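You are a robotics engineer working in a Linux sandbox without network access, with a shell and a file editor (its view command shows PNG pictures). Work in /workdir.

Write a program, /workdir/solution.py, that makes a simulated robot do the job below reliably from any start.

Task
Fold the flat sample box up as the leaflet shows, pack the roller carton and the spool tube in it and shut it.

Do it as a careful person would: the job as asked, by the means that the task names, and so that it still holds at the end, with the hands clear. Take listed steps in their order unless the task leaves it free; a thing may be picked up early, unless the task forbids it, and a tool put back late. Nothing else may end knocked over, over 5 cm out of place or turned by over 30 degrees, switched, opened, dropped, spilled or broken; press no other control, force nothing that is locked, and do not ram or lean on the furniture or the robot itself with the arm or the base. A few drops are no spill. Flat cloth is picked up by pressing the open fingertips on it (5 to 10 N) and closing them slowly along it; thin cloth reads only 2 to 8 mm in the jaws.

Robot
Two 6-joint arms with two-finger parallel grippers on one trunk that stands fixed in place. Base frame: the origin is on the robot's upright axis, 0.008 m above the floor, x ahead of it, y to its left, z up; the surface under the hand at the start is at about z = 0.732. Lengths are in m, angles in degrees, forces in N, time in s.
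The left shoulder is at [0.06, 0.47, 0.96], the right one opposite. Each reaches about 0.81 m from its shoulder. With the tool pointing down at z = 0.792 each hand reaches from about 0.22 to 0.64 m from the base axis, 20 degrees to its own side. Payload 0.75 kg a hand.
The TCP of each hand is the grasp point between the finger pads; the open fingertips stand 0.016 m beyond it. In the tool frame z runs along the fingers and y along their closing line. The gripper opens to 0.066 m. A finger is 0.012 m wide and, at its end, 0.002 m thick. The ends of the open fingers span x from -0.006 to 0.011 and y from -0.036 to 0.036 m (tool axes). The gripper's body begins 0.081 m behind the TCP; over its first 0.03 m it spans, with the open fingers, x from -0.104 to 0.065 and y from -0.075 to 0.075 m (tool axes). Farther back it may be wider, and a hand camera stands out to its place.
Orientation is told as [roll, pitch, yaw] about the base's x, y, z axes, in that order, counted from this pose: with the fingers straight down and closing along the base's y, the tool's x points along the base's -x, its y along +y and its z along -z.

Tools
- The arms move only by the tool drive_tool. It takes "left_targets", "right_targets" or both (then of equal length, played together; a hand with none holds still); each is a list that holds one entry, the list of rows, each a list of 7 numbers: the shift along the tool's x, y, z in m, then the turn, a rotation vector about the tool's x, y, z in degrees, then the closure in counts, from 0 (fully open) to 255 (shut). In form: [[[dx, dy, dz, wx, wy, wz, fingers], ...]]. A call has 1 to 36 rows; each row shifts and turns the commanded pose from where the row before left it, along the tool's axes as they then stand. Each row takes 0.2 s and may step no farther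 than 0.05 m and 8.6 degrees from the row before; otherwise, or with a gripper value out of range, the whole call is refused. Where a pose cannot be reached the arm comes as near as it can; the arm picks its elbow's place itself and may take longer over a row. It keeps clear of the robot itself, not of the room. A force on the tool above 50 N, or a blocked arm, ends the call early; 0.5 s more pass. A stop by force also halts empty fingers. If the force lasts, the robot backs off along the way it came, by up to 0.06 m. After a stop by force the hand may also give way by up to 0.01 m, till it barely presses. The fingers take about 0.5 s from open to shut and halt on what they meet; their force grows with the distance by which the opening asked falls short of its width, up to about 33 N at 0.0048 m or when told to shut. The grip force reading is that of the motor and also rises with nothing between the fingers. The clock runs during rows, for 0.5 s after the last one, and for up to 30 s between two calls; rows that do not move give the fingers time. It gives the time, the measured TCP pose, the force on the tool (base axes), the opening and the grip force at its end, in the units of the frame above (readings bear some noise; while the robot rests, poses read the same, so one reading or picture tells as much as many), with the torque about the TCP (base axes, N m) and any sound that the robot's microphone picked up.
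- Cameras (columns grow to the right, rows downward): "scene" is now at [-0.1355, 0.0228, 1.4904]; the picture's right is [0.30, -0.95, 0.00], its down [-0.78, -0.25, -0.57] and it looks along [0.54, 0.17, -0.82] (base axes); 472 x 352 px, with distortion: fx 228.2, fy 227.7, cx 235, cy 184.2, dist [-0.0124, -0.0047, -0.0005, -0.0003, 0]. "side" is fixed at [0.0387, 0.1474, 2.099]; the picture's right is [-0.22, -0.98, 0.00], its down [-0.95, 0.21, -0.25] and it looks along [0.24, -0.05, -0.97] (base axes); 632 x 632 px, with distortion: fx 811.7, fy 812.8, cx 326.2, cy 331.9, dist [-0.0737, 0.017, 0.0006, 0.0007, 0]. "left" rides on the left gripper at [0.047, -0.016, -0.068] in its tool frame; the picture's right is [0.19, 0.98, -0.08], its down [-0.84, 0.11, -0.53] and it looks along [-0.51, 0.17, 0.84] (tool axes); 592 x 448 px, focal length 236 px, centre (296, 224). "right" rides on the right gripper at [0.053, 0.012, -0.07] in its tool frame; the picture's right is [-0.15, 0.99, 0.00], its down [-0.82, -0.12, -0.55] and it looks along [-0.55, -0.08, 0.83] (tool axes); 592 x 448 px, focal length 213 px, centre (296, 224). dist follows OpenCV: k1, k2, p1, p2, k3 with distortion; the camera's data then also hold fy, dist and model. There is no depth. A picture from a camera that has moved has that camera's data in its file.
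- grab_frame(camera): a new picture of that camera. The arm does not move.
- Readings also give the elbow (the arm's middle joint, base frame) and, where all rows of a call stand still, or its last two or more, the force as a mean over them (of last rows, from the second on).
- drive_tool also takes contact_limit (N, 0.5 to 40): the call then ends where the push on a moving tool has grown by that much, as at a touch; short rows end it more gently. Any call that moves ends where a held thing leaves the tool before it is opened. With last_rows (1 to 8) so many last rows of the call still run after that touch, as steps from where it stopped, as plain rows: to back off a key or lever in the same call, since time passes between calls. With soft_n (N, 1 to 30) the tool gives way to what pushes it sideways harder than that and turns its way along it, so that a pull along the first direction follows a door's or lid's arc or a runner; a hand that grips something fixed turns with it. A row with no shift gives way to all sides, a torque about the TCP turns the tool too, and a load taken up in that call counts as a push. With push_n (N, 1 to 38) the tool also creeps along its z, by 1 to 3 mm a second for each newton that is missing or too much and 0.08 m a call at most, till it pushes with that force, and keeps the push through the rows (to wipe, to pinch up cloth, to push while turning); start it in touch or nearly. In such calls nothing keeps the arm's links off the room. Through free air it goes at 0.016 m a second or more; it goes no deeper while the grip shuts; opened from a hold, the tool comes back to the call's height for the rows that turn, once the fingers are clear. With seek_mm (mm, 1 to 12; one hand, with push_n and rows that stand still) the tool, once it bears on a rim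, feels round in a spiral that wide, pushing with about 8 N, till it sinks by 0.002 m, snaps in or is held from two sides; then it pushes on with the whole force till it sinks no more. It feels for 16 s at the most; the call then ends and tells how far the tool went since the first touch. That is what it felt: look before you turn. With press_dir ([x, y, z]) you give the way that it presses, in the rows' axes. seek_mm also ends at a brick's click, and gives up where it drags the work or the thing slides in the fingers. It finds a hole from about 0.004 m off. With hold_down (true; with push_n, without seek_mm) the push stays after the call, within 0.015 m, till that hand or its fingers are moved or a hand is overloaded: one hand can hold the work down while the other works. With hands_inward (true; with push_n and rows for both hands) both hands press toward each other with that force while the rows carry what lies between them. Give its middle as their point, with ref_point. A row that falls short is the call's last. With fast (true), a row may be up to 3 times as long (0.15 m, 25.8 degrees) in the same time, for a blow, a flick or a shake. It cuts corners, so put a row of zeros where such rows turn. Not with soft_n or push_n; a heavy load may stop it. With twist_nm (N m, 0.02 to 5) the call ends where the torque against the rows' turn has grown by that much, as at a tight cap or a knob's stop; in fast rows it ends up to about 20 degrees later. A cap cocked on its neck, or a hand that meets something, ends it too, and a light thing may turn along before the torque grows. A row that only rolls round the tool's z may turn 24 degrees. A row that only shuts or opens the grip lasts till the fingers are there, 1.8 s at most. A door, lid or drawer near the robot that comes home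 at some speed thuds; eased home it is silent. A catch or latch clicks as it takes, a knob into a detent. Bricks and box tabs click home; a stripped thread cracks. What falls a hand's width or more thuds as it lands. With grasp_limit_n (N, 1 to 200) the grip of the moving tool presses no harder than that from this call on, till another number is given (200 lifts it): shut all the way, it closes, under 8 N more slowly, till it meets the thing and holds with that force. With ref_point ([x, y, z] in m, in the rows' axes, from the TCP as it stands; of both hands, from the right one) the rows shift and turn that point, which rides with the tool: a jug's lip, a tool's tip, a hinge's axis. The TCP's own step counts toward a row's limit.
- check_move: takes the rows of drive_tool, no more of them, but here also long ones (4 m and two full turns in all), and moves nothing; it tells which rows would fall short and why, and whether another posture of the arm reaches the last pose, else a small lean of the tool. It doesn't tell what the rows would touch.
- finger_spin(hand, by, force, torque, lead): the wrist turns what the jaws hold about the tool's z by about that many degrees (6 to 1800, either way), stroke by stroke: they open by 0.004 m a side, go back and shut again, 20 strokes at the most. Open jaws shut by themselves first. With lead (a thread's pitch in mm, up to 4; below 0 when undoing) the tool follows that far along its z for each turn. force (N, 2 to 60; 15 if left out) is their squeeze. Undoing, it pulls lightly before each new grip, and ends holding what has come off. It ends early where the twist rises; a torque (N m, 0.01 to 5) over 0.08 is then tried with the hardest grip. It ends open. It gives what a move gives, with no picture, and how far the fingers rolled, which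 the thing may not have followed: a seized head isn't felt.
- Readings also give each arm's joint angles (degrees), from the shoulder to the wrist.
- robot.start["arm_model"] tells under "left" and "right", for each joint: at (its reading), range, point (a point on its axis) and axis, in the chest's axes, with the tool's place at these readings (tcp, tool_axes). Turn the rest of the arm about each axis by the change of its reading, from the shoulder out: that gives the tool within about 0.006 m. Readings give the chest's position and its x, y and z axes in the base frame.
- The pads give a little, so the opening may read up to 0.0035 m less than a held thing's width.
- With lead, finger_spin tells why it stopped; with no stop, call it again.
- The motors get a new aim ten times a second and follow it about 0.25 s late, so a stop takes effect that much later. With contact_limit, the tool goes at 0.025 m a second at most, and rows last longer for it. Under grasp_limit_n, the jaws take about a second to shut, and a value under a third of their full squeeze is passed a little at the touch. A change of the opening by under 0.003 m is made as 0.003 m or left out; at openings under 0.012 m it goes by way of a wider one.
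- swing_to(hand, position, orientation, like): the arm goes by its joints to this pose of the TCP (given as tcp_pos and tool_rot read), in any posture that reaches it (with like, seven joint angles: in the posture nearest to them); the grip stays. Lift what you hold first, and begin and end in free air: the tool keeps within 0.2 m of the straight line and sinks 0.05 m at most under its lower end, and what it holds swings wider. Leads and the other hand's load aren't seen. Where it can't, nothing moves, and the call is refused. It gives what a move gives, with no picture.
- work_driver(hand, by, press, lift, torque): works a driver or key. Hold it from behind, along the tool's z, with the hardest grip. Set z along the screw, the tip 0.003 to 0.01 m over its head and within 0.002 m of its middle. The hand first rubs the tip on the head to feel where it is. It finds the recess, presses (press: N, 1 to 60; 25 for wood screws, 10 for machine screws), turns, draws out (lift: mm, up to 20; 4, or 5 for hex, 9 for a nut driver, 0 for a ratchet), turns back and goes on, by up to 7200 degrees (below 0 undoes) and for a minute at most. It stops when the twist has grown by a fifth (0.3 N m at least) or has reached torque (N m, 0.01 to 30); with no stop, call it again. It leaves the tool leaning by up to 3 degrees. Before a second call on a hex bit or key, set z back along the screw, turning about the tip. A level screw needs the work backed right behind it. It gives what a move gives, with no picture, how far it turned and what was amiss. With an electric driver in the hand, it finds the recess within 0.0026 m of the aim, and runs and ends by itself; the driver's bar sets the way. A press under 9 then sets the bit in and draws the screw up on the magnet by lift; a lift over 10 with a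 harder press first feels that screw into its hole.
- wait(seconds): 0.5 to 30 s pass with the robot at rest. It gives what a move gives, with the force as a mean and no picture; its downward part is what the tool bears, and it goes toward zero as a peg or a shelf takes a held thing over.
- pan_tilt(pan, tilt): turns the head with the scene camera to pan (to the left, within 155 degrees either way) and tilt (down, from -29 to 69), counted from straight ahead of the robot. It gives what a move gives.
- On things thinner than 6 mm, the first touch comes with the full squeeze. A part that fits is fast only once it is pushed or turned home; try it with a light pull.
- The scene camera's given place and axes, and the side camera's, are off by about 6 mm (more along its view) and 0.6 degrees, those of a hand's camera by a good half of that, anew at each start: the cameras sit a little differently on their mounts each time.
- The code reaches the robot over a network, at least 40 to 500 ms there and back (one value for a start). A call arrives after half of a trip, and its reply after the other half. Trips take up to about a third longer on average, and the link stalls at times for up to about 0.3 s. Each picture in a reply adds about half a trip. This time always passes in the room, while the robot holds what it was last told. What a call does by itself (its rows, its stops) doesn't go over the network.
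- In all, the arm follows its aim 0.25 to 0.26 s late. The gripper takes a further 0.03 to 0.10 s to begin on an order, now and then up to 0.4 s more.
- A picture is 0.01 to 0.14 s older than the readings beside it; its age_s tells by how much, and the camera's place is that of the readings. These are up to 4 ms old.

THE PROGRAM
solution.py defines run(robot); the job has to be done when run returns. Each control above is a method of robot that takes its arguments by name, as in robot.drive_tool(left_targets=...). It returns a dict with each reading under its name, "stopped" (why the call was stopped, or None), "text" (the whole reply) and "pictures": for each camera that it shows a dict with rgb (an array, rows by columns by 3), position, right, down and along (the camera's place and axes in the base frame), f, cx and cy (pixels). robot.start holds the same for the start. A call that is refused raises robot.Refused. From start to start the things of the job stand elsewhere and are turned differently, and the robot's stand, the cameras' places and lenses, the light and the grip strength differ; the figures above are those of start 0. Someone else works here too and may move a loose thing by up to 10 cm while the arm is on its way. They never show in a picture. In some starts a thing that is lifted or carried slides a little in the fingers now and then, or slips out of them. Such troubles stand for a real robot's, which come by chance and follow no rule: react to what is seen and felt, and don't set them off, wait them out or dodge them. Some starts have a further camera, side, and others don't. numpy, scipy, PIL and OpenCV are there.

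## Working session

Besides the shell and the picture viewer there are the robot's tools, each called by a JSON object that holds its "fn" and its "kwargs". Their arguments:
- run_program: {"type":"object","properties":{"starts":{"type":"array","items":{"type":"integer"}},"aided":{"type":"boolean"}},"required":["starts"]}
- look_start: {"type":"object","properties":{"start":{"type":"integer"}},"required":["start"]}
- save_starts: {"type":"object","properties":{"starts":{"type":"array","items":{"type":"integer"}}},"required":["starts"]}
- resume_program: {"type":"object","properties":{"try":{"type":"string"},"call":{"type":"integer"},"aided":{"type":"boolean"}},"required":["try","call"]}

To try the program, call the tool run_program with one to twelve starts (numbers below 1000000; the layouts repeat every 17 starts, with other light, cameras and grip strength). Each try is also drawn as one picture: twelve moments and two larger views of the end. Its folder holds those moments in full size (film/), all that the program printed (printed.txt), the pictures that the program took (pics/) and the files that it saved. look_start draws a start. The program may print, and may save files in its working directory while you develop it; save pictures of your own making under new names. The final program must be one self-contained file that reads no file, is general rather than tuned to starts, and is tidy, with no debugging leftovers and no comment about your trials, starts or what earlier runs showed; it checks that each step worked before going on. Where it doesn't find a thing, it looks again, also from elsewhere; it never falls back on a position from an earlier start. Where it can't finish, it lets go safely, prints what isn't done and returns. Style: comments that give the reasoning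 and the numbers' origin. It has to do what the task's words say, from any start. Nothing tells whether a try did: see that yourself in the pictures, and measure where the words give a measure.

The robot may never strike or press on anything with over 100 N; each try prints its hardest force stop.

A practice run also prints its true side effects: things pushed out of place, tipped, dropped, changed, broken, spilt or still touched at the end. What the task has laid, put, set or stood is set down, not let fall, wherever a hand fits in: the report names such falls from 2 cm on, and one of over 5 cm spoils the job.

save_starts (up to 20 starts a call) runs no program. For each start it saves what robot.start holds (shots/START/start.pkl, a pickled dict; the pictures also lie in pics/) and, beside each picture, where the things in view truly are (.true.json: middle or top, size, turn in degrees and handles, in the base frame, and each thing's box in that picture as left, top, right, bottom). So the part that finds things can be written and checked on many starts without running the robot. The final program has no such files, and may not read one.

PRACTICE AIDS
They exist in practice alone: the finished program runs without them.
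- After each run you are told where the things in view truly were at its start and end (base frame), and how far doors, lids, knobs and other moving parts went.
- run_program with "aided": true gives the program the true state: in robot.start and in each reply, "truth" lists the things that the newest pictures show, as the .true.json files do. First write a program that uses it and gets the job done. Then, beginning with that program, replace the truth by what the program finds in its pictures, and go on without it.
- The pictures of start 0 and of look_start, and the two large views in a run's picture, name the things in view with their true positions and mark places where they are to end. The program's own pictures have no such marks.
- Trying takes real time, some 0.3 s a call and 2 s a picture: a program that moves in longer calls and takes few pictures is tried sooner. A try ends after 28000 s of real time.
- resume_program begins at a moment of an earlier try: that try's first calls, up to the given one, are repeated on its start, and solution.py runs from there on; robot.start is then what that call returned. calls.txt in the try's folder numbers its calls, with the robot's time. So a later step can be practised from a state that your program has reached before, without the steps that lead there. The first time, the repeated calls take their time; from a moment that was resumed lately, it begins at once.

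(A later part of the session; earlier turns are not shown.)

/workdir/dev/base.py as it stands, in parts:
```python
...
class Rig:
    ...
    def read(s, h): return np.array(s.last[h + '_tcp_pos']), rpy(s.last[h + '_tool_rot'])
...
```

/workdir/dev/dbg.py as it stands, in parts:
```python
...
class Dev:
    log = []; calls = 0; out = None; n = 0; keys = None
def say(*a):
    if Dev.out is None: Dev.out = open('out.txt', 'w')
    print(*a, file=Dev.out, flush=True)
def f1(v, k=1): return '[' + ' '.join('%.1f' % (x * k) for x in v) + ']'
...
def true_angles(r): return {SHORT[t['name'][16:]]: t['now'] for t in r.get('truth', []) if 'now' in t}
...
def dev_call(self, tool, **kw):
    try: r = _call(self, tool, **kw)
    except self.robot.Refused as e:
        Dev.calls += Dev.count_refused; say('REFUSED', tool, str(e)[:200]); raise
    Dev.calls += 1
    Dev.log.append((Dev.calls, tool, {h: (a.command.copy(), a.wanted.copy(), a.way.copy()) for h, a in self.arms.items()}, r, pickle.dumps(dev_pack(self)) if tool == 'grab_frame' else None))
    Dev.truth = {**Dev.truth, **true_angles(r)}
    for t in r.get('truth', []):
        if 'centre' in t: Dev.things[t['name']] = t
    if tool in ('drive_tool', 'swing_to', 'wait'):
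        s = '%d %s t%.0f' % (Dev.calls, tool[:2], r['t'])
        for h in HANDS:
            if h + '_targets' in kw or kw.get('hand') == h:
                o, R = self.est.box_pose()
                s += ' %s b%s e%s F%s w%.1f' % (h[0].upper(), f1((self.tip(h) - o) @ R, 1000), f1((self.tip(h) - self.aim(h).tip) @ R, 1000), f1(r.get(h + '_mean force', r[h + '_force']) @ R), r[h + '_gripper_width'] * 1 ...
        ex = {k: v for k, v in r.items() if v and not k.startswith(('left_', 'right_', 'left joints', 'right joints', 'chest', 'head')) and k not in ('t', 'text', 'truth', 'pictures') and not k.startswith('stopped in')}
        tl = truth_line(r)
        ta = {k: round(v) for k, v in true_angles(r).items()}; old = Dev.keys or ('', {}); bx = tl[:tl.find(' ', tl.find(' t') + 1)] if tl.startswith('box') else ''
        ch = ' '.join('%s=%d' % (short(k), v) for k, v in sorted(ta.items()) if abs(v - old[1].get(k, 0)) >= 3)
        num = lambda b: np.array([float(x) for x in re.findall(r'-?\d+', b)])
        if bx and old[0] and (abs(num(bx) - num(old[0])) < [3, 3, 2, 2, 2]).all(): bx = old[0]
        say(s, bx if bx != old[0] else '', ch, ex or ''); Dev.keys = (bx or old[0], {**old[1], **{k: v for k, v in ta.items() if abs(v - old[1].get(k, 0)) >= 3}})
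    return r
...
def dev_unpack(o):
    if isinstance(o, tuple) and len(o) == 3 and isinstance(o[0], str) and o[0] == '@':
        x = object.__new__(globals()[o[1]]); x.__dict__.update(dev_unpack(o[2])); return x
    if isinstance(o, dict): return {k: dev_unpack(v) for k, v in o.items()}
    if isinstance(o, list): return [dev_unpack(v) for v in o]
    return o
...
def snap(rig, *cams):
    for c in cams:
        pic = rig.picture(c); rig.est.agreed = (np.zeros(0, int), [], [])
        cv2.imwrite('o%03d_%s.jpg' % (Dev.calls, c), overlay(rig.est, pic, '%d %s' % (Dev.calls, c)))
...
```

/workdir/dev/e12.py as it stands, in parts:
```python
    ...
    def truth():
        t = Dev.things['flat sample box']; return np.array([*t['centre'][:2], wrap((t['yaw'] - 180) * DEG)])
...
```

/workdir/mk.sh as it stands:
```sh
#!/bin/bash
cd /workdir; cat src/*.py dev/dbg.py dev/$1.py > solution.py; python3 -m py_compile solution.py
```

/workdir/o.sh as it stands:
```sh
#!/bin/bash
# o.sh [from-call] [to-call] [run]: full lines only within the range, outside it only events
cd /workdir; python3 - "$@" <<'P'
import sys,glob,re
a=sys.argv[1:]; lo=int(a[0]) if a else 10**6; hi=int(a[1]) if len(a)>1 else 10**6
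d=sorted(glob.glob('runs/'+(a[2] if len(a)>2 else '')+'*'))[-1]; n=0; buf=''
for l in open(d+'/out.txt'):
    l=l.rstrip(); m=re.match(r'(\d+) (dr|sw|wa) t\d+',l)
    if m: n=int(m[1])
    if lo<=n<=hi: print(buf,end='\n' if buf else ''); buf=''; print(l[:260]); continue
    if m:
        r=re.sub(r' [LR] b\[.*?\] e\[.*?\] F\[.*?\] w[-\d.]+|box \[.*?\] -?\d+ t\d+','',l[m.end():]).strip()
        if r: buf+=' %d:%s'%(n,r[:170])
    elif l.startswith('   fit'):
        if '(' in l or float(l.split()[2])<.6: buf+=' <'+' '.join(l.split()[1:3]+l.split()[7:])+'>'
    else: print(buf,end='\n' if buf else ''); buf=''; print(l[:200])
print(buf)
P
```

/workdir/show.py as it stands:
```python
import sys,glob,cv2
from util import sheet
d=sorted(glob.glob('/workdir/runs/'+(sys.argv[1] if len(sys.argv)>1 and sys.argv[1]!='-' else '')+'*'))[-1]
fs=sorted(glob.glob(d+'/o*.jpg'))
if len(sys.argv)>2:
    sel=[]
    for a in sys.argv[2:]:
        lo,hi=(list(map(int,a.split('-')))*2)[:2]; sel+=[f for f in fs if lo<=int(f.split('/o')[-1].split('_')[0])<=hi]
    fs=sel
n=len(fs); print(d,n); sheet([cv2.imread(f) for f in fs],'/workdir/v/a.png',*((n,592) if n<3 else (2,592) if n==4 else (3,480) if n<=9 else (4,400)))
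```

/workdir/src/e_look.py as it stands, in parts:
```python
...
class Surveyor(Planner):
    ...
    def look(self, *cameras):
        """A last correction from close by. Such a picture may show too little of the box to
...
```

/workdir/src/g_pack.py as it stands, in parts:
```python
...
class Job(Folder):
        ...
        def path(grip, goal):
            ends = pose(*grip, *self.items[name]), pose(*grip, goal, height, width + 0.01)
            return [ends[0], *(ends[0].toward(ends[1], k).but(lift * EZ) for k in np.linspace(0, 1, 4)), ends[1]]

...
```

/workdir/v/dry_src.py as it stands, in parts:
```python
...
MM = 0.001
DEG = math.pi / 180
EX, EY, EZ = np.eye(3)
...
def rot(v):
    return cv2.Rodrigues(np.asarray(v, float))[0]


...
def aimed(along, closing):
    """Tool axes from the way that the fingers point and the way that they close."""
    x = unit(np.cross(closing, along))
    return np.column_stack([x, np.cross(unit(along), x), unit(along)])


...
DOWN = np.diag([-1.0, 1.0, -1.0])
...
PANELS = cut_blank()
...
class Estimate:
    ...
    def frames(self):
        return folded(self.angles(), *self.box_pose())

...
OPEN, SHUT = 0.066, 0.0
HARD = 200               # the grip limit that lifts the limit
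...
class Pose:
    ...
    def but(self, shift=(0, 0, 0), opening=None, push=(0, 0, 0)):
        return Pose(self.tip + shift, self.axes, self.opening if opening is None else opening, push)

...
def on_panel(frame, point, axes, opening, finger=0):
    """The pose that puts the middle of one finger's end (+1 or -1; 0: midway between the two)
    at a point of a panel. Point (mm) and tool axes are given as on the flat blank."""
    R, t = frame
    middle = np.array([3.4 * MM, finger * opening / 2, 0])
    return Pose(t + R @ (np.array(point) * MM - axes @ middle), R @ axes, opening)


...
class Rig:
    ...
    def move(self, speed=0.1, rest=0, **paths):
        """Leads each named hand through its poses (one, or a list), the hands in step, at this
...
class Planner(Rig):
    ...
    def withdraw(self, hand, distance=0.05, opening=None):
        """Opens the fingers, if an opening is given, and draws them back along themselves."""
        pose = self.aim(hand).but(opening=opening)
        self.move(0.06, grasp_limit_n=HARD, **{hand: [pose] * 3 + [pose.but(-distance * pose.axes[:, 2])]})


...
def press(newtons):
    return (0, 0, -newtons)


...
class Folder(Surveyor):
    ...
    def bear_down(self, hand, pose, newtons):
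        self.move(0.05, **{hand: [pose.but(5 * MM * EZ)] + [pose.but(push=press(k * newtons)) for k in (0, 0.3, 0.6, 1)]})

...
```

```bash
cd /workdir && cat lib.py | head -30; cat > t22.py <<'P'
import glob,re,pickle,numpy as np
from lib import *
for d in sorted(glob.glob('runs/035*')):
    L=open(d+'/out.txt').read().split('\n'); G={e[0]:e for e in pickle.load(open(d+'/log.pkl','rb'))}
    for i,l in enumerate(L):
        if 'plan lever' in l:
            j=i+1
            while j<len(L) and not L[j].startswith('   fit'): j+=1
            k=[x for x in L[j:j+7] if re.match(r'\d+ dr',x)][:4]
            if len(k)<3: continue
            c=int(k[0].split()[0]); h='left' if ' left ' in l else 'right'; r=G[c][3]
            flip=int(l.split('|')[0].split()[-3])
            R=Rotation.from_euler('xyz',r[h+'_tool_rot'],degrees=True).as_matrix()@DOWN
            T=np.array(r[h+'_torque'])@R; F=np.array(r[h+'_force'])@R
            r0=G[c-2][3]; T0=np.array(r0[h+'_torque'])@R
            print(d[-2:],c,h[0],'load toward outer mm %.0f'%(flip*T[0]/F[2]*1000),'T %.2f (%.2f)'%(-flip*T[0],-flip*T0[0]),re.search(r'w[\d.]+',k[1])[0],end=' | ')
    print()
P
python3 t22.py
```

```text
import glob,pickle,sys,json,time
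from util import truth,start,sheet,gam
for f in sorted(glob.glob('/workdir/src/*.py'))+['/workdir/dev/dbg.py']: exec(compile(open(f).read(),f,'exec'))
np.set_printoptions(suppress=True,precision=1,linewidth=200)
t0 48 l load toward outer mm 31 T 0.71 (0.08) w0.0 | t0 57 l load toward outer mm 23 T 0.48 (-0.01) w0.0 | t0 66 l load toward outer mm 28 T 0.50 (0.12) w0.0 | t0 75 l load toward outer mm 29 T 0.53 (0.08) w0.0 | t0 84 l load toward outer mm 24 T 0.47 (0.07) w0.8 | t0 93 l load toward outer mm 31 T 0.45 (0.09) w0.0 | t0 102 l load toward outer mm 24 T 0.37 (0.09) w0.0 | t0 111 l load toward outer mm 31 T 0.47 (0.05) w44.5 | t0 153 l load toward outer mm 29 T 0.56 (0.08) w38.5 | t0 197 r load toward outer mm 27 T 0.42 (0.10) w48.6 | 
t2 73 r load toward outer mm 31 T 0.39 (-0.01) w0.0 | t2 82 r load toward outer mm 32 T 0.48 (-0.00) w0.0 | t2 91 r load toward outer mm 33 T 0.53 (0.03) w0.0 | t2 100 r load toward outer mm 31 T 0.56 (-0.00) w0.0 | t2 109 r load toward outer mm 31 T 0.57 (-0.04) w0.0 | t2 118 r load toward outer mm 29 T 0.45 (-0.03) w42.7 | t2 173 l load toward outer mm 30 T 0.54 (0.05) w44.4 | t2 182 l load toward outer mm 31 T 0.57 (0.03) w40.7 | t2 260 l load toward outer mm 1 T 0.02 (0.08) w51.0 | 
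t3 73 r load toward outer mm 26 T 0.41 (-0.11) w44.3 | t3 82 r load toward outer mm 25 T 0.48 (0.04) w39.3 | t3 126 l load toward outer mm 29 T 0.45 (0.04) w51.3 | 
t5 61 r load toward outer mm 26 T 0.47 (-0.05) w0.0 | t5 70 r load toward outer mm 33 T 0.51 (0.00) w0.0 | t5 79 r load toward outer mm 31 T 0.59 (0.07) w0.0 | t5 88 r load toward outer mm 29 T 0.48 (-0.00) w0.4 | t5 97 r load toward outer mm 31 T 0.56 (-0.03) w0.0 | t5 106 r load toward outer mm 30 T 0.56 (0.05) w44.9 | t5 115 r load toward outer mm 34 T 0.68 (0.01) w38.0 | t5 182 r load toward outer mm 27 T 0.45 (0.03) w0.0 | t5 191 r load toward outer mm 28 T 0.50 (-0.05) w0.0 | t5 200 r load toward outer mm 32 T 0.49 (-0.02) w44.9 | t5 209 r load toward outer mm 33 T 0.51 (-0.05) w39.3 | t5 288 l load toward outer mm -33 T -0.55 (0.03) w52.1 | t5 297 l load toward outer mm -29 T -0.48 (-0.06) w46.0 | 
t7 60 r load toward outer mm 32 T 0.58 (0.07) w44.5 | t7 71 r load toward outer mm 34 T 0.61 (0.05) w40.7 | t7 145 r load toward outer mm 27 T 0.49 (0.08) w0.0 | t7 154 r load toward outer mm 27 T 0.49 (-0.04) w44.9 | t7 163 r load toward outer mm 33 T 0.61 (-0.04) w38.6 | t7 242 l load toward outer mm 35 T 0.45 (0.09) w47.5 | t7 303 r load toward outer mm 33 T 0.41 (0.05) w9.0 | t7 334 r load toward outer mm 33 T 0.33 (0.07) w35.1 | 
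t9 72 r load toward outer mm 33 T 0.55 (0.06) w10.5 | t9 83 r load toward outer mm 37 T 0.61 (0.05) w40.5 | t9 121 r load toward outer mm 38 T 0.68 (-0.02) w0.0 | t9 130 r load toward outer mm 28 T 0.44 (0.04) w0.5 | t9 139 r load toward outer mm 24 T 0.36 (-0.01) w0.0 | t9 148 r load toward outer mm 35 T 0.58 (-0.03) w0.8 | t9 157 r load toward outer mm 31 T 0.55 (-0.01) w0.0 | t9 166 r load toward outer mm 33 T 0.61 (-0.11) w0.0 | t9 175 r load toward outer mm 28 T 0.49 (-0.07) w0.0 | t9 184 r load toward outer mm 29 T 0.52 (-0.09) w0.0 | t9 213 r load toward outer mm 35 T 0.60 (-0.00) w0.0 | t9 222 r load toward outer mm 29 T 0.54 (-0.06) w44.7 | t9 231 r load toward outer mm 30 T 0.62 (-0.05) w38.7 | t9 310 l load toward outer mm 32 T 0.51 (0.11) w47.5 | t9 378 r load toward outer mm 32 T 0.43 (0.03) w36.5 | 
```

```bash
cd /workdir && cat >> dev/dbg.py <<'P'
def restore_log(robot, name, call):
    """state at the picture that follows this call"""
    log = pickle.load(open('/workdir/runs/%s/log.pkl' % name, 'rb'))
    for e in log:
        if e[0] <= call:
            Dev.truth = {**Dev.truth, **true_angles(e[3])}
            for t in e[3].get('truth', []):
                if 'centre' in t: Dev.things[t['name']] = t
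    rig = dev_unpack(pickle.loads([e for e in log if e[0] == call + 1][0][4])); rig.robot = robot; Dev.calls = call
    return rig
P
python3 - <<'P'
import re
s=open('/workdir/dev/dbg.py').read()
s=s.replace("""r[h + '_gripper_width'] * 1000)
""","""r[h + '_gripper_width'] * 1000)
                if Dev.more: s += ' T%s g%.0f' % (f1(np.array(r[h + '_torque']) @ R, 10), r[h + '_grasp_force'])
""").replace("log = []; calls = 0;","more = False; log = []; calls = 0;")
open('/workdir/dev/dbg.py','w').write(s)
P
cat > dev/e13.py <<'P'
def run(robot):
    self = restore_log(robot, '035_start0', 46); Dev.more = True
    hand, width_mm, inset = 'left', 48.2, 11.8
    def pose(creases, flip, along, lean, tilt, width, height=0):
        parent, at, out, _ = PANELS[creases[0]]
        hinge = np.cross(out, EZ)
        axes = rot(tilt * DEG * hinge) @ rot(lean * DEG * out) @ aimed(-EZ, flip * out)
        height += 1.5 + 5 * abs(math.sin(lean * DEG))
        return on_panel(self.est.frames()[parent], at / MM - inset * out + along * hinge + height * EZ, axes, width, -flip)
    hold = (('side+',), 1, -50, 0)
    self.look(hand)
    for z in (4, 2, 0):
        self.move(0.05, rest=1, left=pose(*hold, -3, OPEN, z))
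    for n in (7, 14, 22):
        self.move(0.05, rest=1, left=pose(*hold, -3, OPEN).but(push=press(n)))
    snap(self, hand)
    try:
        for tilt in [-3, -3, -3, 0, 3, 6, 10, 15, 20]:
            self.move(0.05, grasp_limit_n=11, left=pose(*hold, tilt, 0.058 - tilt * 0.12 * MM).but(opening=SHUT, push=press(22)))
            snap(self, hand)
    except Stuck as e: say(e)
    pickle.dump(Dev.log, open('log.pkl', 'wb'))
P
./mk.sh e13
```

```text
(no output)
```

{"fn": "resume_program", "kwargs": {"try": "035_start0", "call": 46, "aided": true}}

```text
start 0: the program ran to its end; ended at 108 s after 26 calls; force stops 0; side effects: the hand isn't clear of sample box; picture: runs/036_start0/film.png
truly, at the start (base frame, m): flat sample box middle [0.333, 0.059, 0.734], turned 159.0 degrees; roller carton middle [0.438, 0.299, 0.742], turned -99.0 degrees; flat sample box inside top [0.332, 0.057, 0.735], turned 159.0 degrees; spool tube middle [0.359, 0.321, 0.743], turned -82.0 degrees; flat sample box back wall middle [0.298, -0.033, 0.734], turned to -0.0 degrees (shut 90.0, open 0.0); flat sample box right back ear middle [0.195, 0.006, 0.734], turned to 0.0 degrees (shut 90.0, open 0.0); flat sample box right side middle [0.229, 0.098, 0.734], turned to 0.0 degrees (shut 90.0, open 0.0); flat sample box lid middle [0.265, -0.12, 0.734], turned to 0.0 degrees (shut 90.0, open 0.0); flat sample box left back ear middle [0.402, -0.072, 0.734], turned to 0.0 degrees (shut 90.0, open 0.0); flat sample box left side middle [0.436, 0.02, 0.734], turned to 0.0 degrees (shut 90.0, open 0.0); flat sample box front wall middle [0.367, 0.151, 0.734], turned to -0.0 degrees (shut 90.0, open 0.0); flat sample box right lid wing middle [0.17, -0.088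, 0.734], turned to 0.0 degrees (shut 90.0, open 0.0); flat sample box right front ear middle [0.265, 0.191, 0.734], turned to -0.0 degrees (shut 90.0, open 0.0); flat sample box wall top middle [0.377, 0.176, 0.734], turned to -0.0 degrees (shut 90.0, open 0.0); flat sample box left lid wing middle [0.358, -0.159, 0.734], turned to 0.0 degrees (shut 90.0, open 0.0); flat sample box left front ear middle [0.471, 0.113, 0.734], turned to -0.0 degrees (shut 90.0, open 0.0)
truly, at the end (base frame, m): flat sample box middle [0.332, 0.059, 0.734], turned 160.0 degrees; roller carton middle [0.438, 0.299, 0.742], turned -99.0 degrees; flat sample box inside top [0.331, 0.057, 0.735], turned 160.0 degrees; spool tube middle [0.359, 0.321, 0.743], turned -82.0 degrees; flat sample box left side middle [0.435, 0.02, 0.734], turned to 0.1 degrees (shut 90.0, open 0.0); flat sample box left front ear middle [0.47, 0.114, 0.734], turned to 0.0 degrees (shut 90.0, open 0.0); flat sample box front wall middle [0.366, 0.151, 0.734], turned to 0.1 degrees (shut 90.0, open 0.0); flat sample box wall top middle [0.376, 0.177, 0.734], turned to -0.0 degrees (shut 90.0, open 0.0); flat sample box inner wall middle [0.385, 0.202, 0.734], turned to -0.0 degrees (shut 90.0, open 0.0); flat sample box left back ear middle [0.401, -0.071, 0.734], turned to 0.0 degrees (shut 90.0, open 0.0); flat sample box back wall middle [0.297, -0.033, 0.734], turned to -0.0 degrees (shut 90.0, open 0.0); flat sample box right side middle [0.228, 0.098, 0.734], turned to 0.0 degrees (shut 90.0, open 0.0); flat sample box right front ear middle [0.263, 0.191, 0.734], turned to 0.1 degrees (shut 90.0, open 0.0); flat sample box left lid wing middle [0.357, -0.158, 0.734], turned to 0.0 degrees (shut 90.0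, open 0.0); flat sample box right back ear middle [0.194, 0.006, 0.734], turned to 0.0 degrees (shut 90.0, open 0.0); flat sample box lid middle [0.265, -0.12, 0.734], turned to -0.0 degrees (shut 90.0, open 0.0)
truly, parts that move: flat sample box back wall turns from 90 (shut) to 0 (open) degrees: -0 at the start, -0 to -0 on the way, -0 at the end; flat sample box right back ear turns from 90 (shut) to 0 (open) degrees: 0 at the start, 0 to 0 on the way, 0 at the end; flat sample box right side turns from 90 (shut) to 0 (open) degrees: 0 at the start, 0 to 0 on the way, 0 at the end; flat sample box lid turns from 90 (shut) to 0 (open) degrees: 0 at the start, 0 to 0 on the way, -0 at the end; flat sample box left back ear turns from 90 (shut) to 0 (open) degrees: 0 at the start, 0 to 0 on the way, 0 at the end; flat sample box left side turns from 90 (shut) to 0 (open) degrees: 0 at the start, 0 to 13.7 on the way, 0.1 at the end; flat sample box front wall turns from 90 (shut) to 0 (open) degrees: -0 at the start, -0 to 0.1 on the way, 0.1 at the end; flat sample box right lid wing turns from 90 (shut) to 0 (open) degrees: 0 at the start, 0 to 0 on the way, 0 at the end
```

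```bash
cd /workdir && ./o.sh 0 999; python3 show.py - 54-70
```

```text
   fit left 0.87 [1.9 -3.3 2.2] 0.3
48 dr t89 L b[106.5 46.4 2.7] e[-1.2 -0.2 -1.1] F[-3.1 1.6 1.2] w66.0 T[-0.3 -0.6 -0.0] g0 box [333 59 734] -21 t0
49 dr t90 L b[105.6 46.8 0.2] e[-2.0 0.2 -1.6] F[-4.7 2.4 2.2] w66.0 T[0.1 -0.6 0.1] g0
50 dr t91 L b[105.8 46.8 0.1] e[-1.8 0.2 0.3] F[-8.5 3.8 3.7] w65.8 T[-0.7 -1.9 0.2] g0
51 dr t92 L b[106.0 46.8 -0.0] e[-1.7 0.2 0.2] F[-2.3 0.4 11.6] w65.0 T[1.3 -2.0 0.7] g0
52 dr t93 L b[106.1 46.7 -0.2] e[-1.6 0.1 0.0] F[-1.5 0.2 16.0] w64.9 T[1.3 -3.9 0.2] g0
53 dr t94 L b[105.9 46.8 -0.1] e[-1.7 0.2 0.1] F[-8.6 2.9 19.8] w65.3 T[0.3 -6.3 1.1] g0
55 dr t96 L b[105.0 47.5 -0.3] e[1.2 0.9 -0.2] F[12.6 -5.0 5.7] w56.9 T[0.2 2.2 0.6] g9
57 dr t97 L b[105.0 47.5 -0.3] e[1.2 0.9 -0.2] F[6.8 -3.4 6.3] w56.9 T[0.1 1.8 0.3] g9
59 dr t99 L b[105.0 47.5 -0.3] e[1.2 0.9 -0.2] F[5.6 -2.1 7.3] w56.8 T[-1.7 1.1 0.3] g9
61 dr t100 L b[105.1 47.4 1.1] e[1.4 0.8 -0.4] F[9.0 -3.4 7.3] w56.8 T[-0.9 3.1 0.8] g9  side+=3
63 dr t101 L b[104.7 47.4 2.4] e[1.2 0.8 -0.6] F[8.0 -4.2 7.9] w56.6 T[-0.4 3.1 -0.5] g8  side+=7
65 dr t103 L b[103.9 48.0 4.4] e[0.7 1.4 -0.1] F[8.7 -2.9 7.5] w54.8 T[0.4 3.8 0.7] g10  side+=10
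67 dr t104 L b[103.5 48.0 5.8] e[0.9 1.4 -0.7] F[9.6 -4.2 6.3] w54.6 T[0.2 3.6 -0.2] g8  side+=14
69 dr t106 L b[94.1 47.9 5.2] e[-7.7 1.3 -3.6] F[-4.2 1.2 12.9] w33.5 T[0.6 3.0 -0.0] g1 box [330 60 734] -20 t0 side+=0
71 dr t107 L b[90.7 47.0 4.2] e[-10.1 0.4 -6.8] F[-4.5 0.8 11.0] w18.5 T[1.0 2.3 0.3] g0

/workdir/runs/036_start0 9
```

View /workdir/v/a.png

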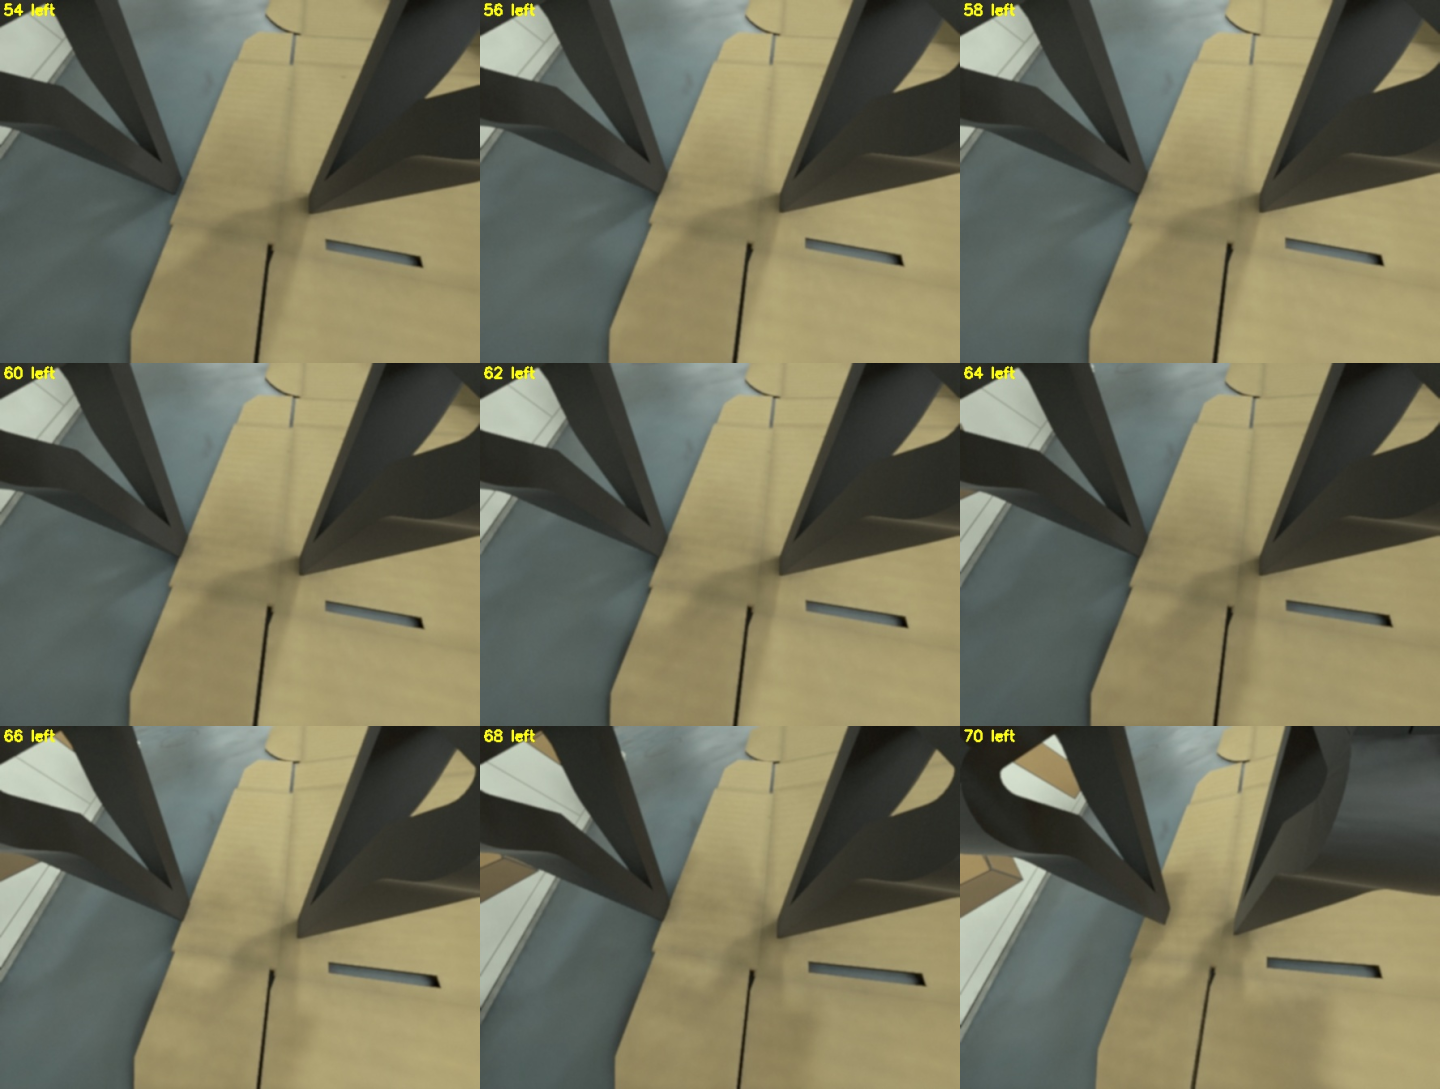

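```bash
cd /workdir && cat > dev/e13.py <<'P'
def run(robot):
    name = os.path.basename(os.getcwd()).split('_')[1]
    call, hand, hold = {'start0': (46, 'left', (('side+',), 1, -50, 0)), 'start3': (124, 'left', (('side-',), -1, 50, 0)), 'start9': (119, 'right', (('side+',), -1, 50, 0)), 'start2': (71, 'right', (('side+',), -1, -25, 0))}[name]
    self = restore_log(robot, '035_' + name, call); Dev.more = True
    width_mm, inset = 48.2, 11.8
    def pose(creases, flip, along, lean, tilt, width, height=0, inset=11.8):
        parent, at, out, _ = PANELS[creases[0]]
        hinge = np.cross(out, EZ)
        axes = rot(tilt * DEG * hinge) @ rot(lean * DEG * out) @ aimed(-EZ, flip * out)
        height += 1.5 + 5 * abs(math.sin(lean * DEG))
        return on_panel(self.est.frames()[parent], at / MM - inset * out + along * hinge + height * EZ, axes, width, -flip)
    self.look(hand)
    try:
        self.bear_down(hand, pose(*hold, -2, OPEN), 12)
        for tilt, n in [(-2, 12), (-1, 35), (3, 35), (8, 35), (13, 35), (18, 35), (24, 30)]:
            self.move(0.05, grasp_limit_n=24, **{hand: pose(*hold, tilt, 0.053, 0, 5).but(opening=0.0495, push=press(n))})
        for tilt, n in [(24, 14), (35, 12), (46, 12), (46, 12)]:
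            self.move(0.05, grasp_limit_n=11, **{hand: pose(*hold, tilt, 0.053 - tilt * .12 * MM, 0, 4).but(opening=SHUT, push=press(n))})
        self.move(0.05, grasp_limit_n=HARD, **{hand: pose(*hold, 46, OPEN, 5)})
        self.withdraw(hand, 0.02)
    except Stuck as e: say(e)
    pickle.dump(Dev.log, open('log.pkl', 'wb'))
P
./mk.sh e13
```

```text
(no output)
```

{"fn": "resume_program", "kwargs": {"try": "035_start0", "call": 46, "aided": true}}

```text
start 0: the program ran to its end; ended at 105 s after 15 calls; force stops 0; side effects: the hand isn't clear of sample box; picture: runs/037_start0/film.png
truly, at the start (base frame, m): flat sample box middle [0.333, 0.059, 0.734], turned 159.0 degrees; roller carton middle [0.438, 0.299, 0.742], turned -99.0 degrees; flat sample box inside top [0.332, 0.057, 0.735], turned 159.0 degrees; spool tube middle [0.359, 0.321, 0.743], turned -82.0 degrees; flat sample box back wall middle [0.298, -0.033, 0.734], turned to -0.0 degrees (shut 90.0, open 0.0); flat sample box right back ear middle [0.195, 0.006, 0.734], turned to 0.0 degrees (shut 90.0, open 0.0); flat sample box right side middle [0.229, 0.098, 0.734], turned to 0.0 degrees (shut 90.0, open 0.0); flat sample box lid middle [0.265, -0.12, 0.734], turned to 0.0 degrees (shut 90.0, open 0.0); flat sample box left back ear middle [0.402, -0.072, 0.734], turned to 0.0 degrees (shut 90.0, open 0.0); flat sample box left side middle [0.436, 0.02, 0.734], turned to 0.0 degrees (shut 90.0, open 0.0); flat sample box front wall middle [0.367, 0.151, 0.734], turned to -0.0 degrees (shut 90.0, open 0.0); flat sample box right lid wing middle [0.17, -0.088, 0.734], turned to 0.0 degrees (shut 90.0, open 0.0); flat sample box right front ear middle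 [0.265, 0.191, 0.734], turned to -0.0 degrees (shut 90.0, open 0.0); flat sample box wall top middle [0.377, 0.176, 0.734], turned to -0.0 degrees (shut 90.0, open 0.0); flat sample box left lid wing middle [0.358, -0.159, 0.734], turned to 0.0 degrees (shut 90.0, open 0.0); flat sample box left front ear middle [0.471, 0.113, 0.734], turned to -0.0 degrees (shut 90.0, open 0.0)
truly, at the end (base frame, m): flat sample box middle [0.324, 0.061, 0.734], turned 161.0 degrees; roller carton middle [0.438, 0.299, 0.742], turned -99.0 degrees; flat sample box inside top [0.324, 0.059, 0.735], turned 161.0 degrees; spool tube middle [0.359, 0.321, 0.743], turned -82.0 degrees; flat sample box left side middle [0.429, 0.024, 0.734], turned to 0.7 degrees (shut 90.0, open 0.0); flat sample box left front ear middle [0.461, 0.119, 0.734], turned to 0.1 degrees (shut 90.0, open 0.0); flat sample box front wall middle [0.357, 0.154, 0.734], turned to 0.0 degrees (shut 90.0, open 0.0); flat sample box wall top middle [0.366, 0.179, 0.734], turned to -0.0 degrees (shut 90.0, open 0.0); flat sample box inner wall middle [0.374, 0.205, 0.734], turned to -0.0 degrees (shut 90.0, open 0.0); flat sample box left back ear middle [0.396, -0.068, 0.734], turned to 0.0 degrees (shut 90.0, open 0.0); flat sample box back wall middle [0.292, -0.032, 0.734], turned to -0.0 degrees (shut 90.0, open 0.0); flat sample box right side middle [0.22, 0.097, 0.734], turned to 0.0 degrees (shut 90.0, open 0.0); flat sample box right front ear middle [0.253, 0.192, 0.734], turned to 0.1 degrees (shut 90.0, open 0.0); flat sample box right back ear middle [0.188, 0.005, 0.734], turned to 0.0 degrees (shut 90.0, open 0.0); flat sample box left lid wing middle [0.355, -0.156, 0.734], turned to 0.0 degrees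 (shut 90.0, open 0.0); flat sample box lid middle [0.261, -0.12, 0.734], turned to -0.0 degrees (shut 90.0, open 0.0)
truly, parts that move: flat sample box back wall turns from 90 (shut) to 0 (open) degrees: -0 at the start, -0 to -0 on the way, -0 at the end; flat sample box right back ear turns from 90 (shut) to 0 (open) degrees: 0 at the start, 0 to 0 on the way, 0 at the end; flat sample box right side turns from 90 (shut) to 0 (open) degrees: 0 at the start, 0 to 0 on the way, 0 at the end; flat sample box lid turns from 90 (shut) to 0 (open) degrees: 0 at the start, 0 to 0 on the way, -0 at the end; flat sample box left back ear turns from 90 (shut) to 0 (open) degrees: 0 at the start, 0 to 0 on the way, 0 at the end; flat sample box left side turns from 90 (shut) to 0 (open) degrees: 0 at the start, 0 to 16.4 on the way, 0.7 at the end; flat sample box front wall turns from 90 (shut) to 0 (open) degrees: -0 at the start, -0 to -0 on the way, 0 at the end; flat sample box right lid wing turns from 90 (shut) to 0 (open) degrees: 0 at the start, 0 to 0 on the way, 0 at the end
```

```bash
cd /workdir && ./o.sh 0 999
```

```text
   fit left 0.87 [1.9 -3.3 2.2] 0.3
48 dr t89 L b[108.4 46.7 -0.2] e[0.7 0.1 -0.5] F[5.5 -2.2 13.4] w66.0 T[-0.0 5.4 -0.1] g0 box [333 59 734] -21 t0
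49 dr t91 L b[106.7 46.8 -0.3] e[-1.3 0.2 -0.9] F[-7.5 3.2 10.8] w51.7 T[-0.2 2.6 0.1] g6
50 dr t92 L b[106.6 46.9 0.2] e[-1.4 0.3 -0.9] F[5.3 -3.8 14.3] w51.6 T[-0.4 4.7 -0.0] g7
51 dr t93 L b[106.3 46.9 2.2] e[-1.7 0.3 -0.7] F[5.9 -2.9 14.6] w51.5 T[-0.5 4.6 -0.2] g6  side+=6
52 dr t94 L b[105.9 47.0 4.5] e[-1.9 0.4 -0.7] F[9.8 -4.7 11.4] w51.2 T[-0.5 4.0 -0.5] g5  side+=11
53 dr t94 L b[105.4 46.9 6.7] e[-1.9 0.3 -0.7] F[9.4 -4.5 12.8] w51.0 T[1.4 4.6 -0.4] g5  side+=16
54 dr t96 L b[103.3 47.6 8.6] e[-3.4 1.0 -1.1] F[6.4 -3.4 13.1] w48.4 T[0.5 2.6 0.1] g0 box [330 59 734] -20 t0 side+=1
55 dr t96 L b[102.4 47.9 11.1] e[-3.3 1.3 -1.2] F[6.6 -3.3 11.7] w48.5 T[0.5 1.7 0.7] g0
56 dr t98 L b[99.2 46.9 9.6] e[-6.2 0.3 -2.1] F[-0.8 0.9 1.1] w30.5 T[-0.2 -0.1 0.1] g0
57 dr t100 L b[97.1 48.5 6.4] e[-5.4 1.9 -9.1] F[3.1 -1.6 -1.4] w1.7 T[0.2 0.4 0.6] g0
58 dr t101 L b[92.0 49.8 7.5] e[-7.0 3.2 -11.1] F[0.0 -0.4 1.6] w0.0 T[-0.5 0.2 -0.1] g26
59 dr t102 L b[92.2 49.7 7.7] e[-6.8 3.1 -10.9] F[1.0 -0.8 1.8] w0.0 T[-0.6 0.6 -0.2] g26
60 dr t103 L b[97.0 45.4 29.9] e[-0.6 -1.2 -0.3] F[2.0 -2.5 -3.3] w65.8 T[0.5 -0.2 0.2] g0 box [324 61 734] -19 t0
61 dr t105 L b[83.4 46.5 43.5] e[0.2 -0.1 -0.6] F[3.5 -1.9 -4.4] w65.8 T[-0.4 0.6 -0.7] g0
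```

{"fn": "resume_program", "kwargs": {"try": "035_start3", "call": 124, "aided": true}}

```text
start 3: the program ran to its end; ended at 278 s after 15 calls; force stops 0; side effects: none; picture: runs/038_start3/film.png
truly, at the start (base frame, m): flat sample box middle [0.3, -0.12, 0.751], turned -163.0 degrees; roller carton middle [0.47, 0.259, 0.76], turned -135.0 degrees; flat sample box inside top [0.301, -0.121, 0.753], turned -163.0 degrees; spool tube middle [0.257, 0.238, 0.761], turned 149.0 degrees; flat sample box left side middle [0.406, -0.088, 0.751], turned to 0.0 degrees (shut 90.0, open 0.0); flat sample box front wall middle [0.272, -0.025, 0.751], turned to -0.0 degrees (shut 90.0, open 0.0); flat sample box left front ear middle [0.378, 0.008, 0.751], turned to -0.0 degrees (shut 90.0, open 0.0); flat sample box wall top middle [0.264, 0.001, 0.751], turned to -0.0 degrees (shut 90.0, open 0.0); flat sample box back wall middle [0.328, -0.214, 0.751], turned to -0.0 degrees (shut 90.0, open 0.0); flat sample box left back ear middle [0.434, -0.182, 0.751], turned to 0.0 degrees (shut 90.0, open 0.0); flat sample box inner wall middle [0.257, 0.027, 0.751], turned to 0.0 degrees (shut 90.0, open 0.0); flat sample box right side middle [0.194, -0.151, 0.751], turned to 0.0 degrees (shut 90.0, open 0.0); flat sample box right front ear middle [0.166, -0.055, 0.751], turned to -0.0 degrees (shut 90.0, open 0.0); flat sample box right back ear middle [0.222, -0.245, 0.751], turned to 0.0 degrees (shut 90.0, open 0.0); flat sample box lid middle [0.354, -0.303, 0.751], turned to 0.0 degrees (shut 90.0, open 0.0); flat sample box left lid wing middle [0.451, -0.277, 0.751], turned to 0.0 degrees (shut 90.0, open 0.0)
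truly, at the end (base frame, m): flat sample box middle [0.406, 0.016, 0.751], turned -180.0 degrees; roller carton middle [0.499, 0.256, 0.76], turned 121.0 degrees; flat sample box inside top [0.406, 0.014, 0.753], turned -180.0 degrees; spool tube middle [0.32, 0.298, 0.761], turned 179.0 degrees; flat sample box right front ear middle [0.296, 0.115, 0.757], turned to 0.3 degrees (shut 90.0, open 0.0); flat sample box right side middle [0.296, 0.015, 0.757], turned to 14.4 degrees (shut 90.0, open 0.0); flat sample box front wall middle [0.405, 0.114, 0.751], turned to 0.0 degrees (shut 90.0, open 0.0); flat sample box wall top middle [0.405, 0.141, 0.751], turned to 0.0 degrees (shut 90.0, open 0.0); flat sample box inner wall middle [0.405, 0.168, 0.751], turned to 0.0 degrees (shut 90.0, open 0.0); flat sample box right back ear middle [0.296, -0.082, 0.757], turned to 0.3 degrees (shut 90.0, open 0.0); flat sample box back wall middle [0.406, -0.083, 0.751], turned to -0.0 degrees (shut 90.0, open 0.0); flat sample box left side middle [0.498, 0.016, 0.775], turned to 76.3 degrees (shut 90.0, open 0.0); flat sample box left front ear middle [0.498, 0.116, 0.774], turned to -0.3 degrees (shut 90.0, open 0.0); flat sample box left back ear middle [0.498, -0.082, 0.774], turned to -0.1 degrees (shut 90.0, open 0.0); flat sample box right lid wing middle [0.306, -0.179, 0.751], turned to 0.0 degrees (shut 90.0, open 0.0); flat sample box lid middle [0.406, -0.176, 0.751], turned to -0.0 degrees (shut 90.0, open 0.0)
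truly, parts that move: flat sample box left side turns from 90 (shut) to 0 (open) degrees: 0 at the start, 0 to 130.8 on the way, 76.3 at the end; flat sample box front wall turns from 90 (shut) to 0 (open) degrees: -0 at the start, -0 to 0.1 on the way, 0 at the end; flat sample box left front ear turns from 90 (shut) to 0 (open) degrees: -0 at the start, -0.3 to -0 on the way, -0.3 at the end; flat sample box wall top turns from 90 (shut) to 0 (open) degrees: -0 at the start, -0 to -0 on the way, 0 at the end; flat sample box back wall turns from 90 (shut) to 0 (open) degrees: -0 at the start, -0.6 to 0.2 on the way, -0 at the end; flat sample box left back ear turns from 90 (shut) to 0 (open) degrees: 0 at the start, -0.1 to 0 on the way, -0.1 at the end; flat sample box inner wall turns from 90 (shut) to 0 (open) degrees: 0 at the start, 0 to 0 on the way, 0 at the end; flat sample box right side turns from 90 (shut) to 0 (open) degrees: 0 at the start, 0 to 28.9 on the way, 14.4 at the end
```

```bash
cd /workdir && ./o.sh 0 999
```

```text
   fit left 0.84 [1.6 2.2 -0.3] 0.4
126 dr t264 L b[-108.1 45.6 -0.1] e[-0.4 -1.0 -0.5] F[-1.3 0.5 9.7] w63.8 T[0.1 -3.8 -0.4] g0 box [397 19 751] 0 t0 side+=77
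127 dr t266 L b[-107.7 45.9 0.1] e[0.3 -0.7 -0.5] F[-0.5 0.8 12.3] w53.8 T[0.6 -4.8 -0.2] g15
128 dr t267 L b[-108.0 46.0 0.2] e[0.0 -0.6 -0.8] F[0.7 -1.0 22.1] w53.4 T[1.3 -6.7 -0.4] g14
129 dr t268 L b[-108.0 46.1 2.0] e[-0.0 -0.5 -0.9] F[-1.1 1.0 22.3] w53.2 T[1.0 -7.3 0.9] g13  side-=5
130 dr t268 L b[-107.5 46.2 4.2] e[0.2 -0.4 -1.0] F[-1.8 2.0 21.9] w53.0 T[1.3 -7.2 0.9] g13  side-=10
131 dr t269 L b[-107.1 46.0 6.5] e[0.2 -0.6 -1.0] F[-2.9 1.7 21.5] w52.6 T[1.8 -7.1 1.2] g12  side-=16
132 dr t270 L b[-106.5 46.2 8.3] e[0.2 -0.4 -1.4] F[-3.0 2.0 22.4] w52.4 T[0.3 -6.4 2.0] g11  side-=21
133 dr t271 L b[-105.1 46.1 10.9] e[0.6 -0.5 -1.3] F[-3.3 2.0 20.7] w51.9 T[1.1 -6.3 1.1] g9  side-=28
134 dr t272 L b[-104.9 46.1 11.7] e[0.5 -0.5 0.0] F[-3.5 3.8 12.3] w51.9 T[0.4 -4.1 0.3] g9
135 dr t273 L b[-101.2 47.2 13.3] e[1.3 0.6 -2.2] F[-1.9 0.6 7.9] w40.1 T[-0.4 -0.8 -0.1] g0  side-=14
136 dr t274 L b[-97.3 50.8 9.7] e[1.7 4.2 -8.8] F[-4.1 2.8 3.2] w19.9 T[-0.4 -0.8 0.4] g0 box [394 22 751] 0 t0
137 dr t275 L b[-97.5 51.5 8.9] e[1.5 4.9 -9.6] F[-2.8 2.9 1.7] w6.1 T[-0.7 -0.4 0.5] g0
138 dr t276 L b[-95.8 47.0 29.5] e[1.8 0.4 -0.8] F[1.4 -0.9 -2.9] w65.9 T[-0.1 -0.9 0.2] g0 box [406 16 751] 0 t0
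139 dr t278 L b[-83.5 46.7 44.4] e[-0.3 0.1 0.3] F[-4.9 4.3 1.0] w65.9 T[-0.9 -0.5 0.4] g0
```

```bash
cd /workdir && python3 - <<'P'
s=open('dev/e13.py').read()
a=s.index("    try:\n"); b=s.index("    except Stuck")
s=s[:a]+'''    try:
        def note(): say('      side %.1f' % Dev.truth[hold[0][0]])
        for g, t0 in ((5, -4.5), (11, -4.5), (18, -4.5)):
            say('grip', g)
            self.bear_down(hand, pose(*hold, t0, OPEN, 0, 13), 22)
            self.move(0.05, rest=6, grasp_limit_n=g, **{hand: pose(*hold, t0, 0.058).but(opening=0.057, push=press(22))})
            self.move(0.05, rest=6, grasp_limit_n=g, **{hand: pose(*hold, -2, 0.058).but(opening=0.05, push=press(42))}); note()
            for tilt in (2, 5, 8):
                self.move(0.05, **{hand: pose(*hold, tilt, 0.058).but(opening=0.05, push=press(42))}); note()
            self.call('wait', seconds=4); note()
            self.move(0.05, **{hand: pose(*hold, 2, 0.058).but(opening=0.05, push=press(42))}); note()
            self.move(0.05, grasp_limit_n=HARD, **{hand: [pose(*hold, 0, OPEN, 5), pose(*hold, -3, OPEN, 18)]})
            self.look(hand)
'''+s[b:]
open('dev/e13.py','w').write(s)
P
./mk.sh e13
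```

```text
(no output)
```

{"fn": "resume_program", "kwargs": {"try": "035_start0", "call": 46, "aided": true}}

```text
start 0: the program ran to its end; ended at 137 s after 31 calls; force stops 0; side effects: none; picture: runs/039_start0/film.png
truly, at the start (base frame, m): flat sample box middle [0.333, 0.059, 0.734], turned 159.0 degrees; roller carton middle [0.438, 0.299, 0.742], turned -99.0 degrees; flat sample box inside top [0.332, 0.057, 0.735], turned 159.0 degrees; spool tube middle [0.359, 0.321, 0.743], turned -82.0 degrees; flat sample box back wall middle [0.298, -0.033, 0.734], turned to -0.0 degrees (shut 90.0, open 0.0); flat sample box right back ear middle [0.195, 0.006, 0.734], turned to 0.0 degrees (shut 90.0, open 0.0); flat sample box right side middle [0.229, 0.098, 0.734], turned to 0.0 degrees (shut 90.0, open 0.0); flat sample box lid middle [0.265, -0.12, 0.734], turned to 0.0 degrees (shut 90.0, open 0.0); flat sample box left back ear middle [0.402, -0.072, 0.734], turned to 0.0 degrees (shut 90.0, open 0.0); flat sample box left side middle [0.436, 0.02, 0.734], turned to 0.0 degrees (shut 90.0, open 0.0); flat sample box front wall middle [0.367, 0.151, 0.734], turned to -0.0 degrees (shut 90.0, open 0.0); flat sample box right lid wing middle [0.17, -0.088, 0.734], turned to 0.0 degrees (shut 90.0, open 0.0); flat sample box right front ear middle [0.265, 0.191, 0.734], turned to -0.0 degrees (shut 90.0, open 0.0); flat sample box wall top middle [0.377, 0.176, 0.734], turned to -0.0 degrees (shut 90.0, open 0.0); flat sample box left lid wing middle [0.358, -0.159, 0.734], turned to 0.0 degrees (shut 90.0, open 0.0); flat sample box left front ear middle [0.471, 0.113, 0.734], turned to -0.0 degrees (shut 90.0, open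 0.0)
truly, at the end (base frame, m): flat sample box middle [0.319, 0.063, 0.734], turned 164.0 degrees; roller carton middle [0.438, 0.299, 0.742], turned -99.0 degrees; flat sample box inside top [0.318, 0.061, 0.735], turned 164.0 degrees; spool tube middle [0.359, 0.321, 0.743], turned -82.0 degrees; flat sample box left side middle [0.425, 0.032, 0.734], turned to 0.7 degrees (shut 90.0, open 0.0); flat sample box left front ear middle [0.453, 0.128, 0.734], turned to -0.0 degrees (shut 90.0, open 0.0); flat sample box front wall middle [0.346, 0.157, 0.734], turned to 0.0 degrees (shut 90.0, open 0.0); flat sample box wall top middle [0.354, 0.183, 0.734], turned to -0.0 degrees (shut 90.0, open 0.0); flat sample box left back ear middle [0.397, -0.062, 0.734], turned to 0.0 degrees (shut 90.0, open 0.0); flat sample box inner wall middle [0.362, 0.209, 0.734], turned to -0.0 degrees (shut 90.0, open 0.0); flat sample box back wall middle [0.291, -0.032, 0.734], turned to -0.0 degrees (shut 90.0, open 0.0); flat sample box right side middle [0.212, 0.094, 0.734], turned to 0.0 degrees (shut 90.0, open 0.0); flat sample box right front ear middle [0.241, 0.19, 0.734], turned to 0.0 degrees (shut 90.0, open 0.0); flat sample box left lid wing middle [0.36, -0.152, 0.734], turned to 0.0 degrees (shut 90.0, open 0.0); flat sample box lid middle [0.265, -0.121, 0.734], turned to 0.0 degrees (shut 90.0, open 0.0); flat sample box right back ear middle [0.185, 0.0, 0.734], turned to 0.0 degrees (shut 90.0, open 0.0)
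truly, parts that move: flat sample box back wall turns from 90 (shut) to 0 (open) degrees: -0 at the start, -0 to -0 on the way, -0 at the end; flat sample box right back ear turns from 90 (shut) to 0 (open) degrees: 0 at the start, 0 to 0 on the way, 0 at the end; flat sample box right side turns from 90 (shut) to 0 (open) degrees: 0 at the start, 0 to 0 on the way, 0 at the end; flat sample box lid turns from 90 (shut) to 0 (open) degrees: 0 at the start, 0 to 0 on the way, 0 at the end; flat sample box left back ear turns from 90 (shut) to 0 (open) degrees: 0 at the start, 0 to 0 on the way, 0 at the end; flat sample box left side turns from 90 (shut) to 0 (open) degrees: 0 at the start, 0 to 12 on the way, 0.7 at the end; flat sample box front wall turns from 90 (shut) to 0 (open) degrees: -0 at the start, -0 to -0 on the way, 0 at the end; flat sample box right lid wing turns from 90 (shut) to 0 (open) degrees: 0 at the start, 0 to 0 on the way, 0 at the end
```

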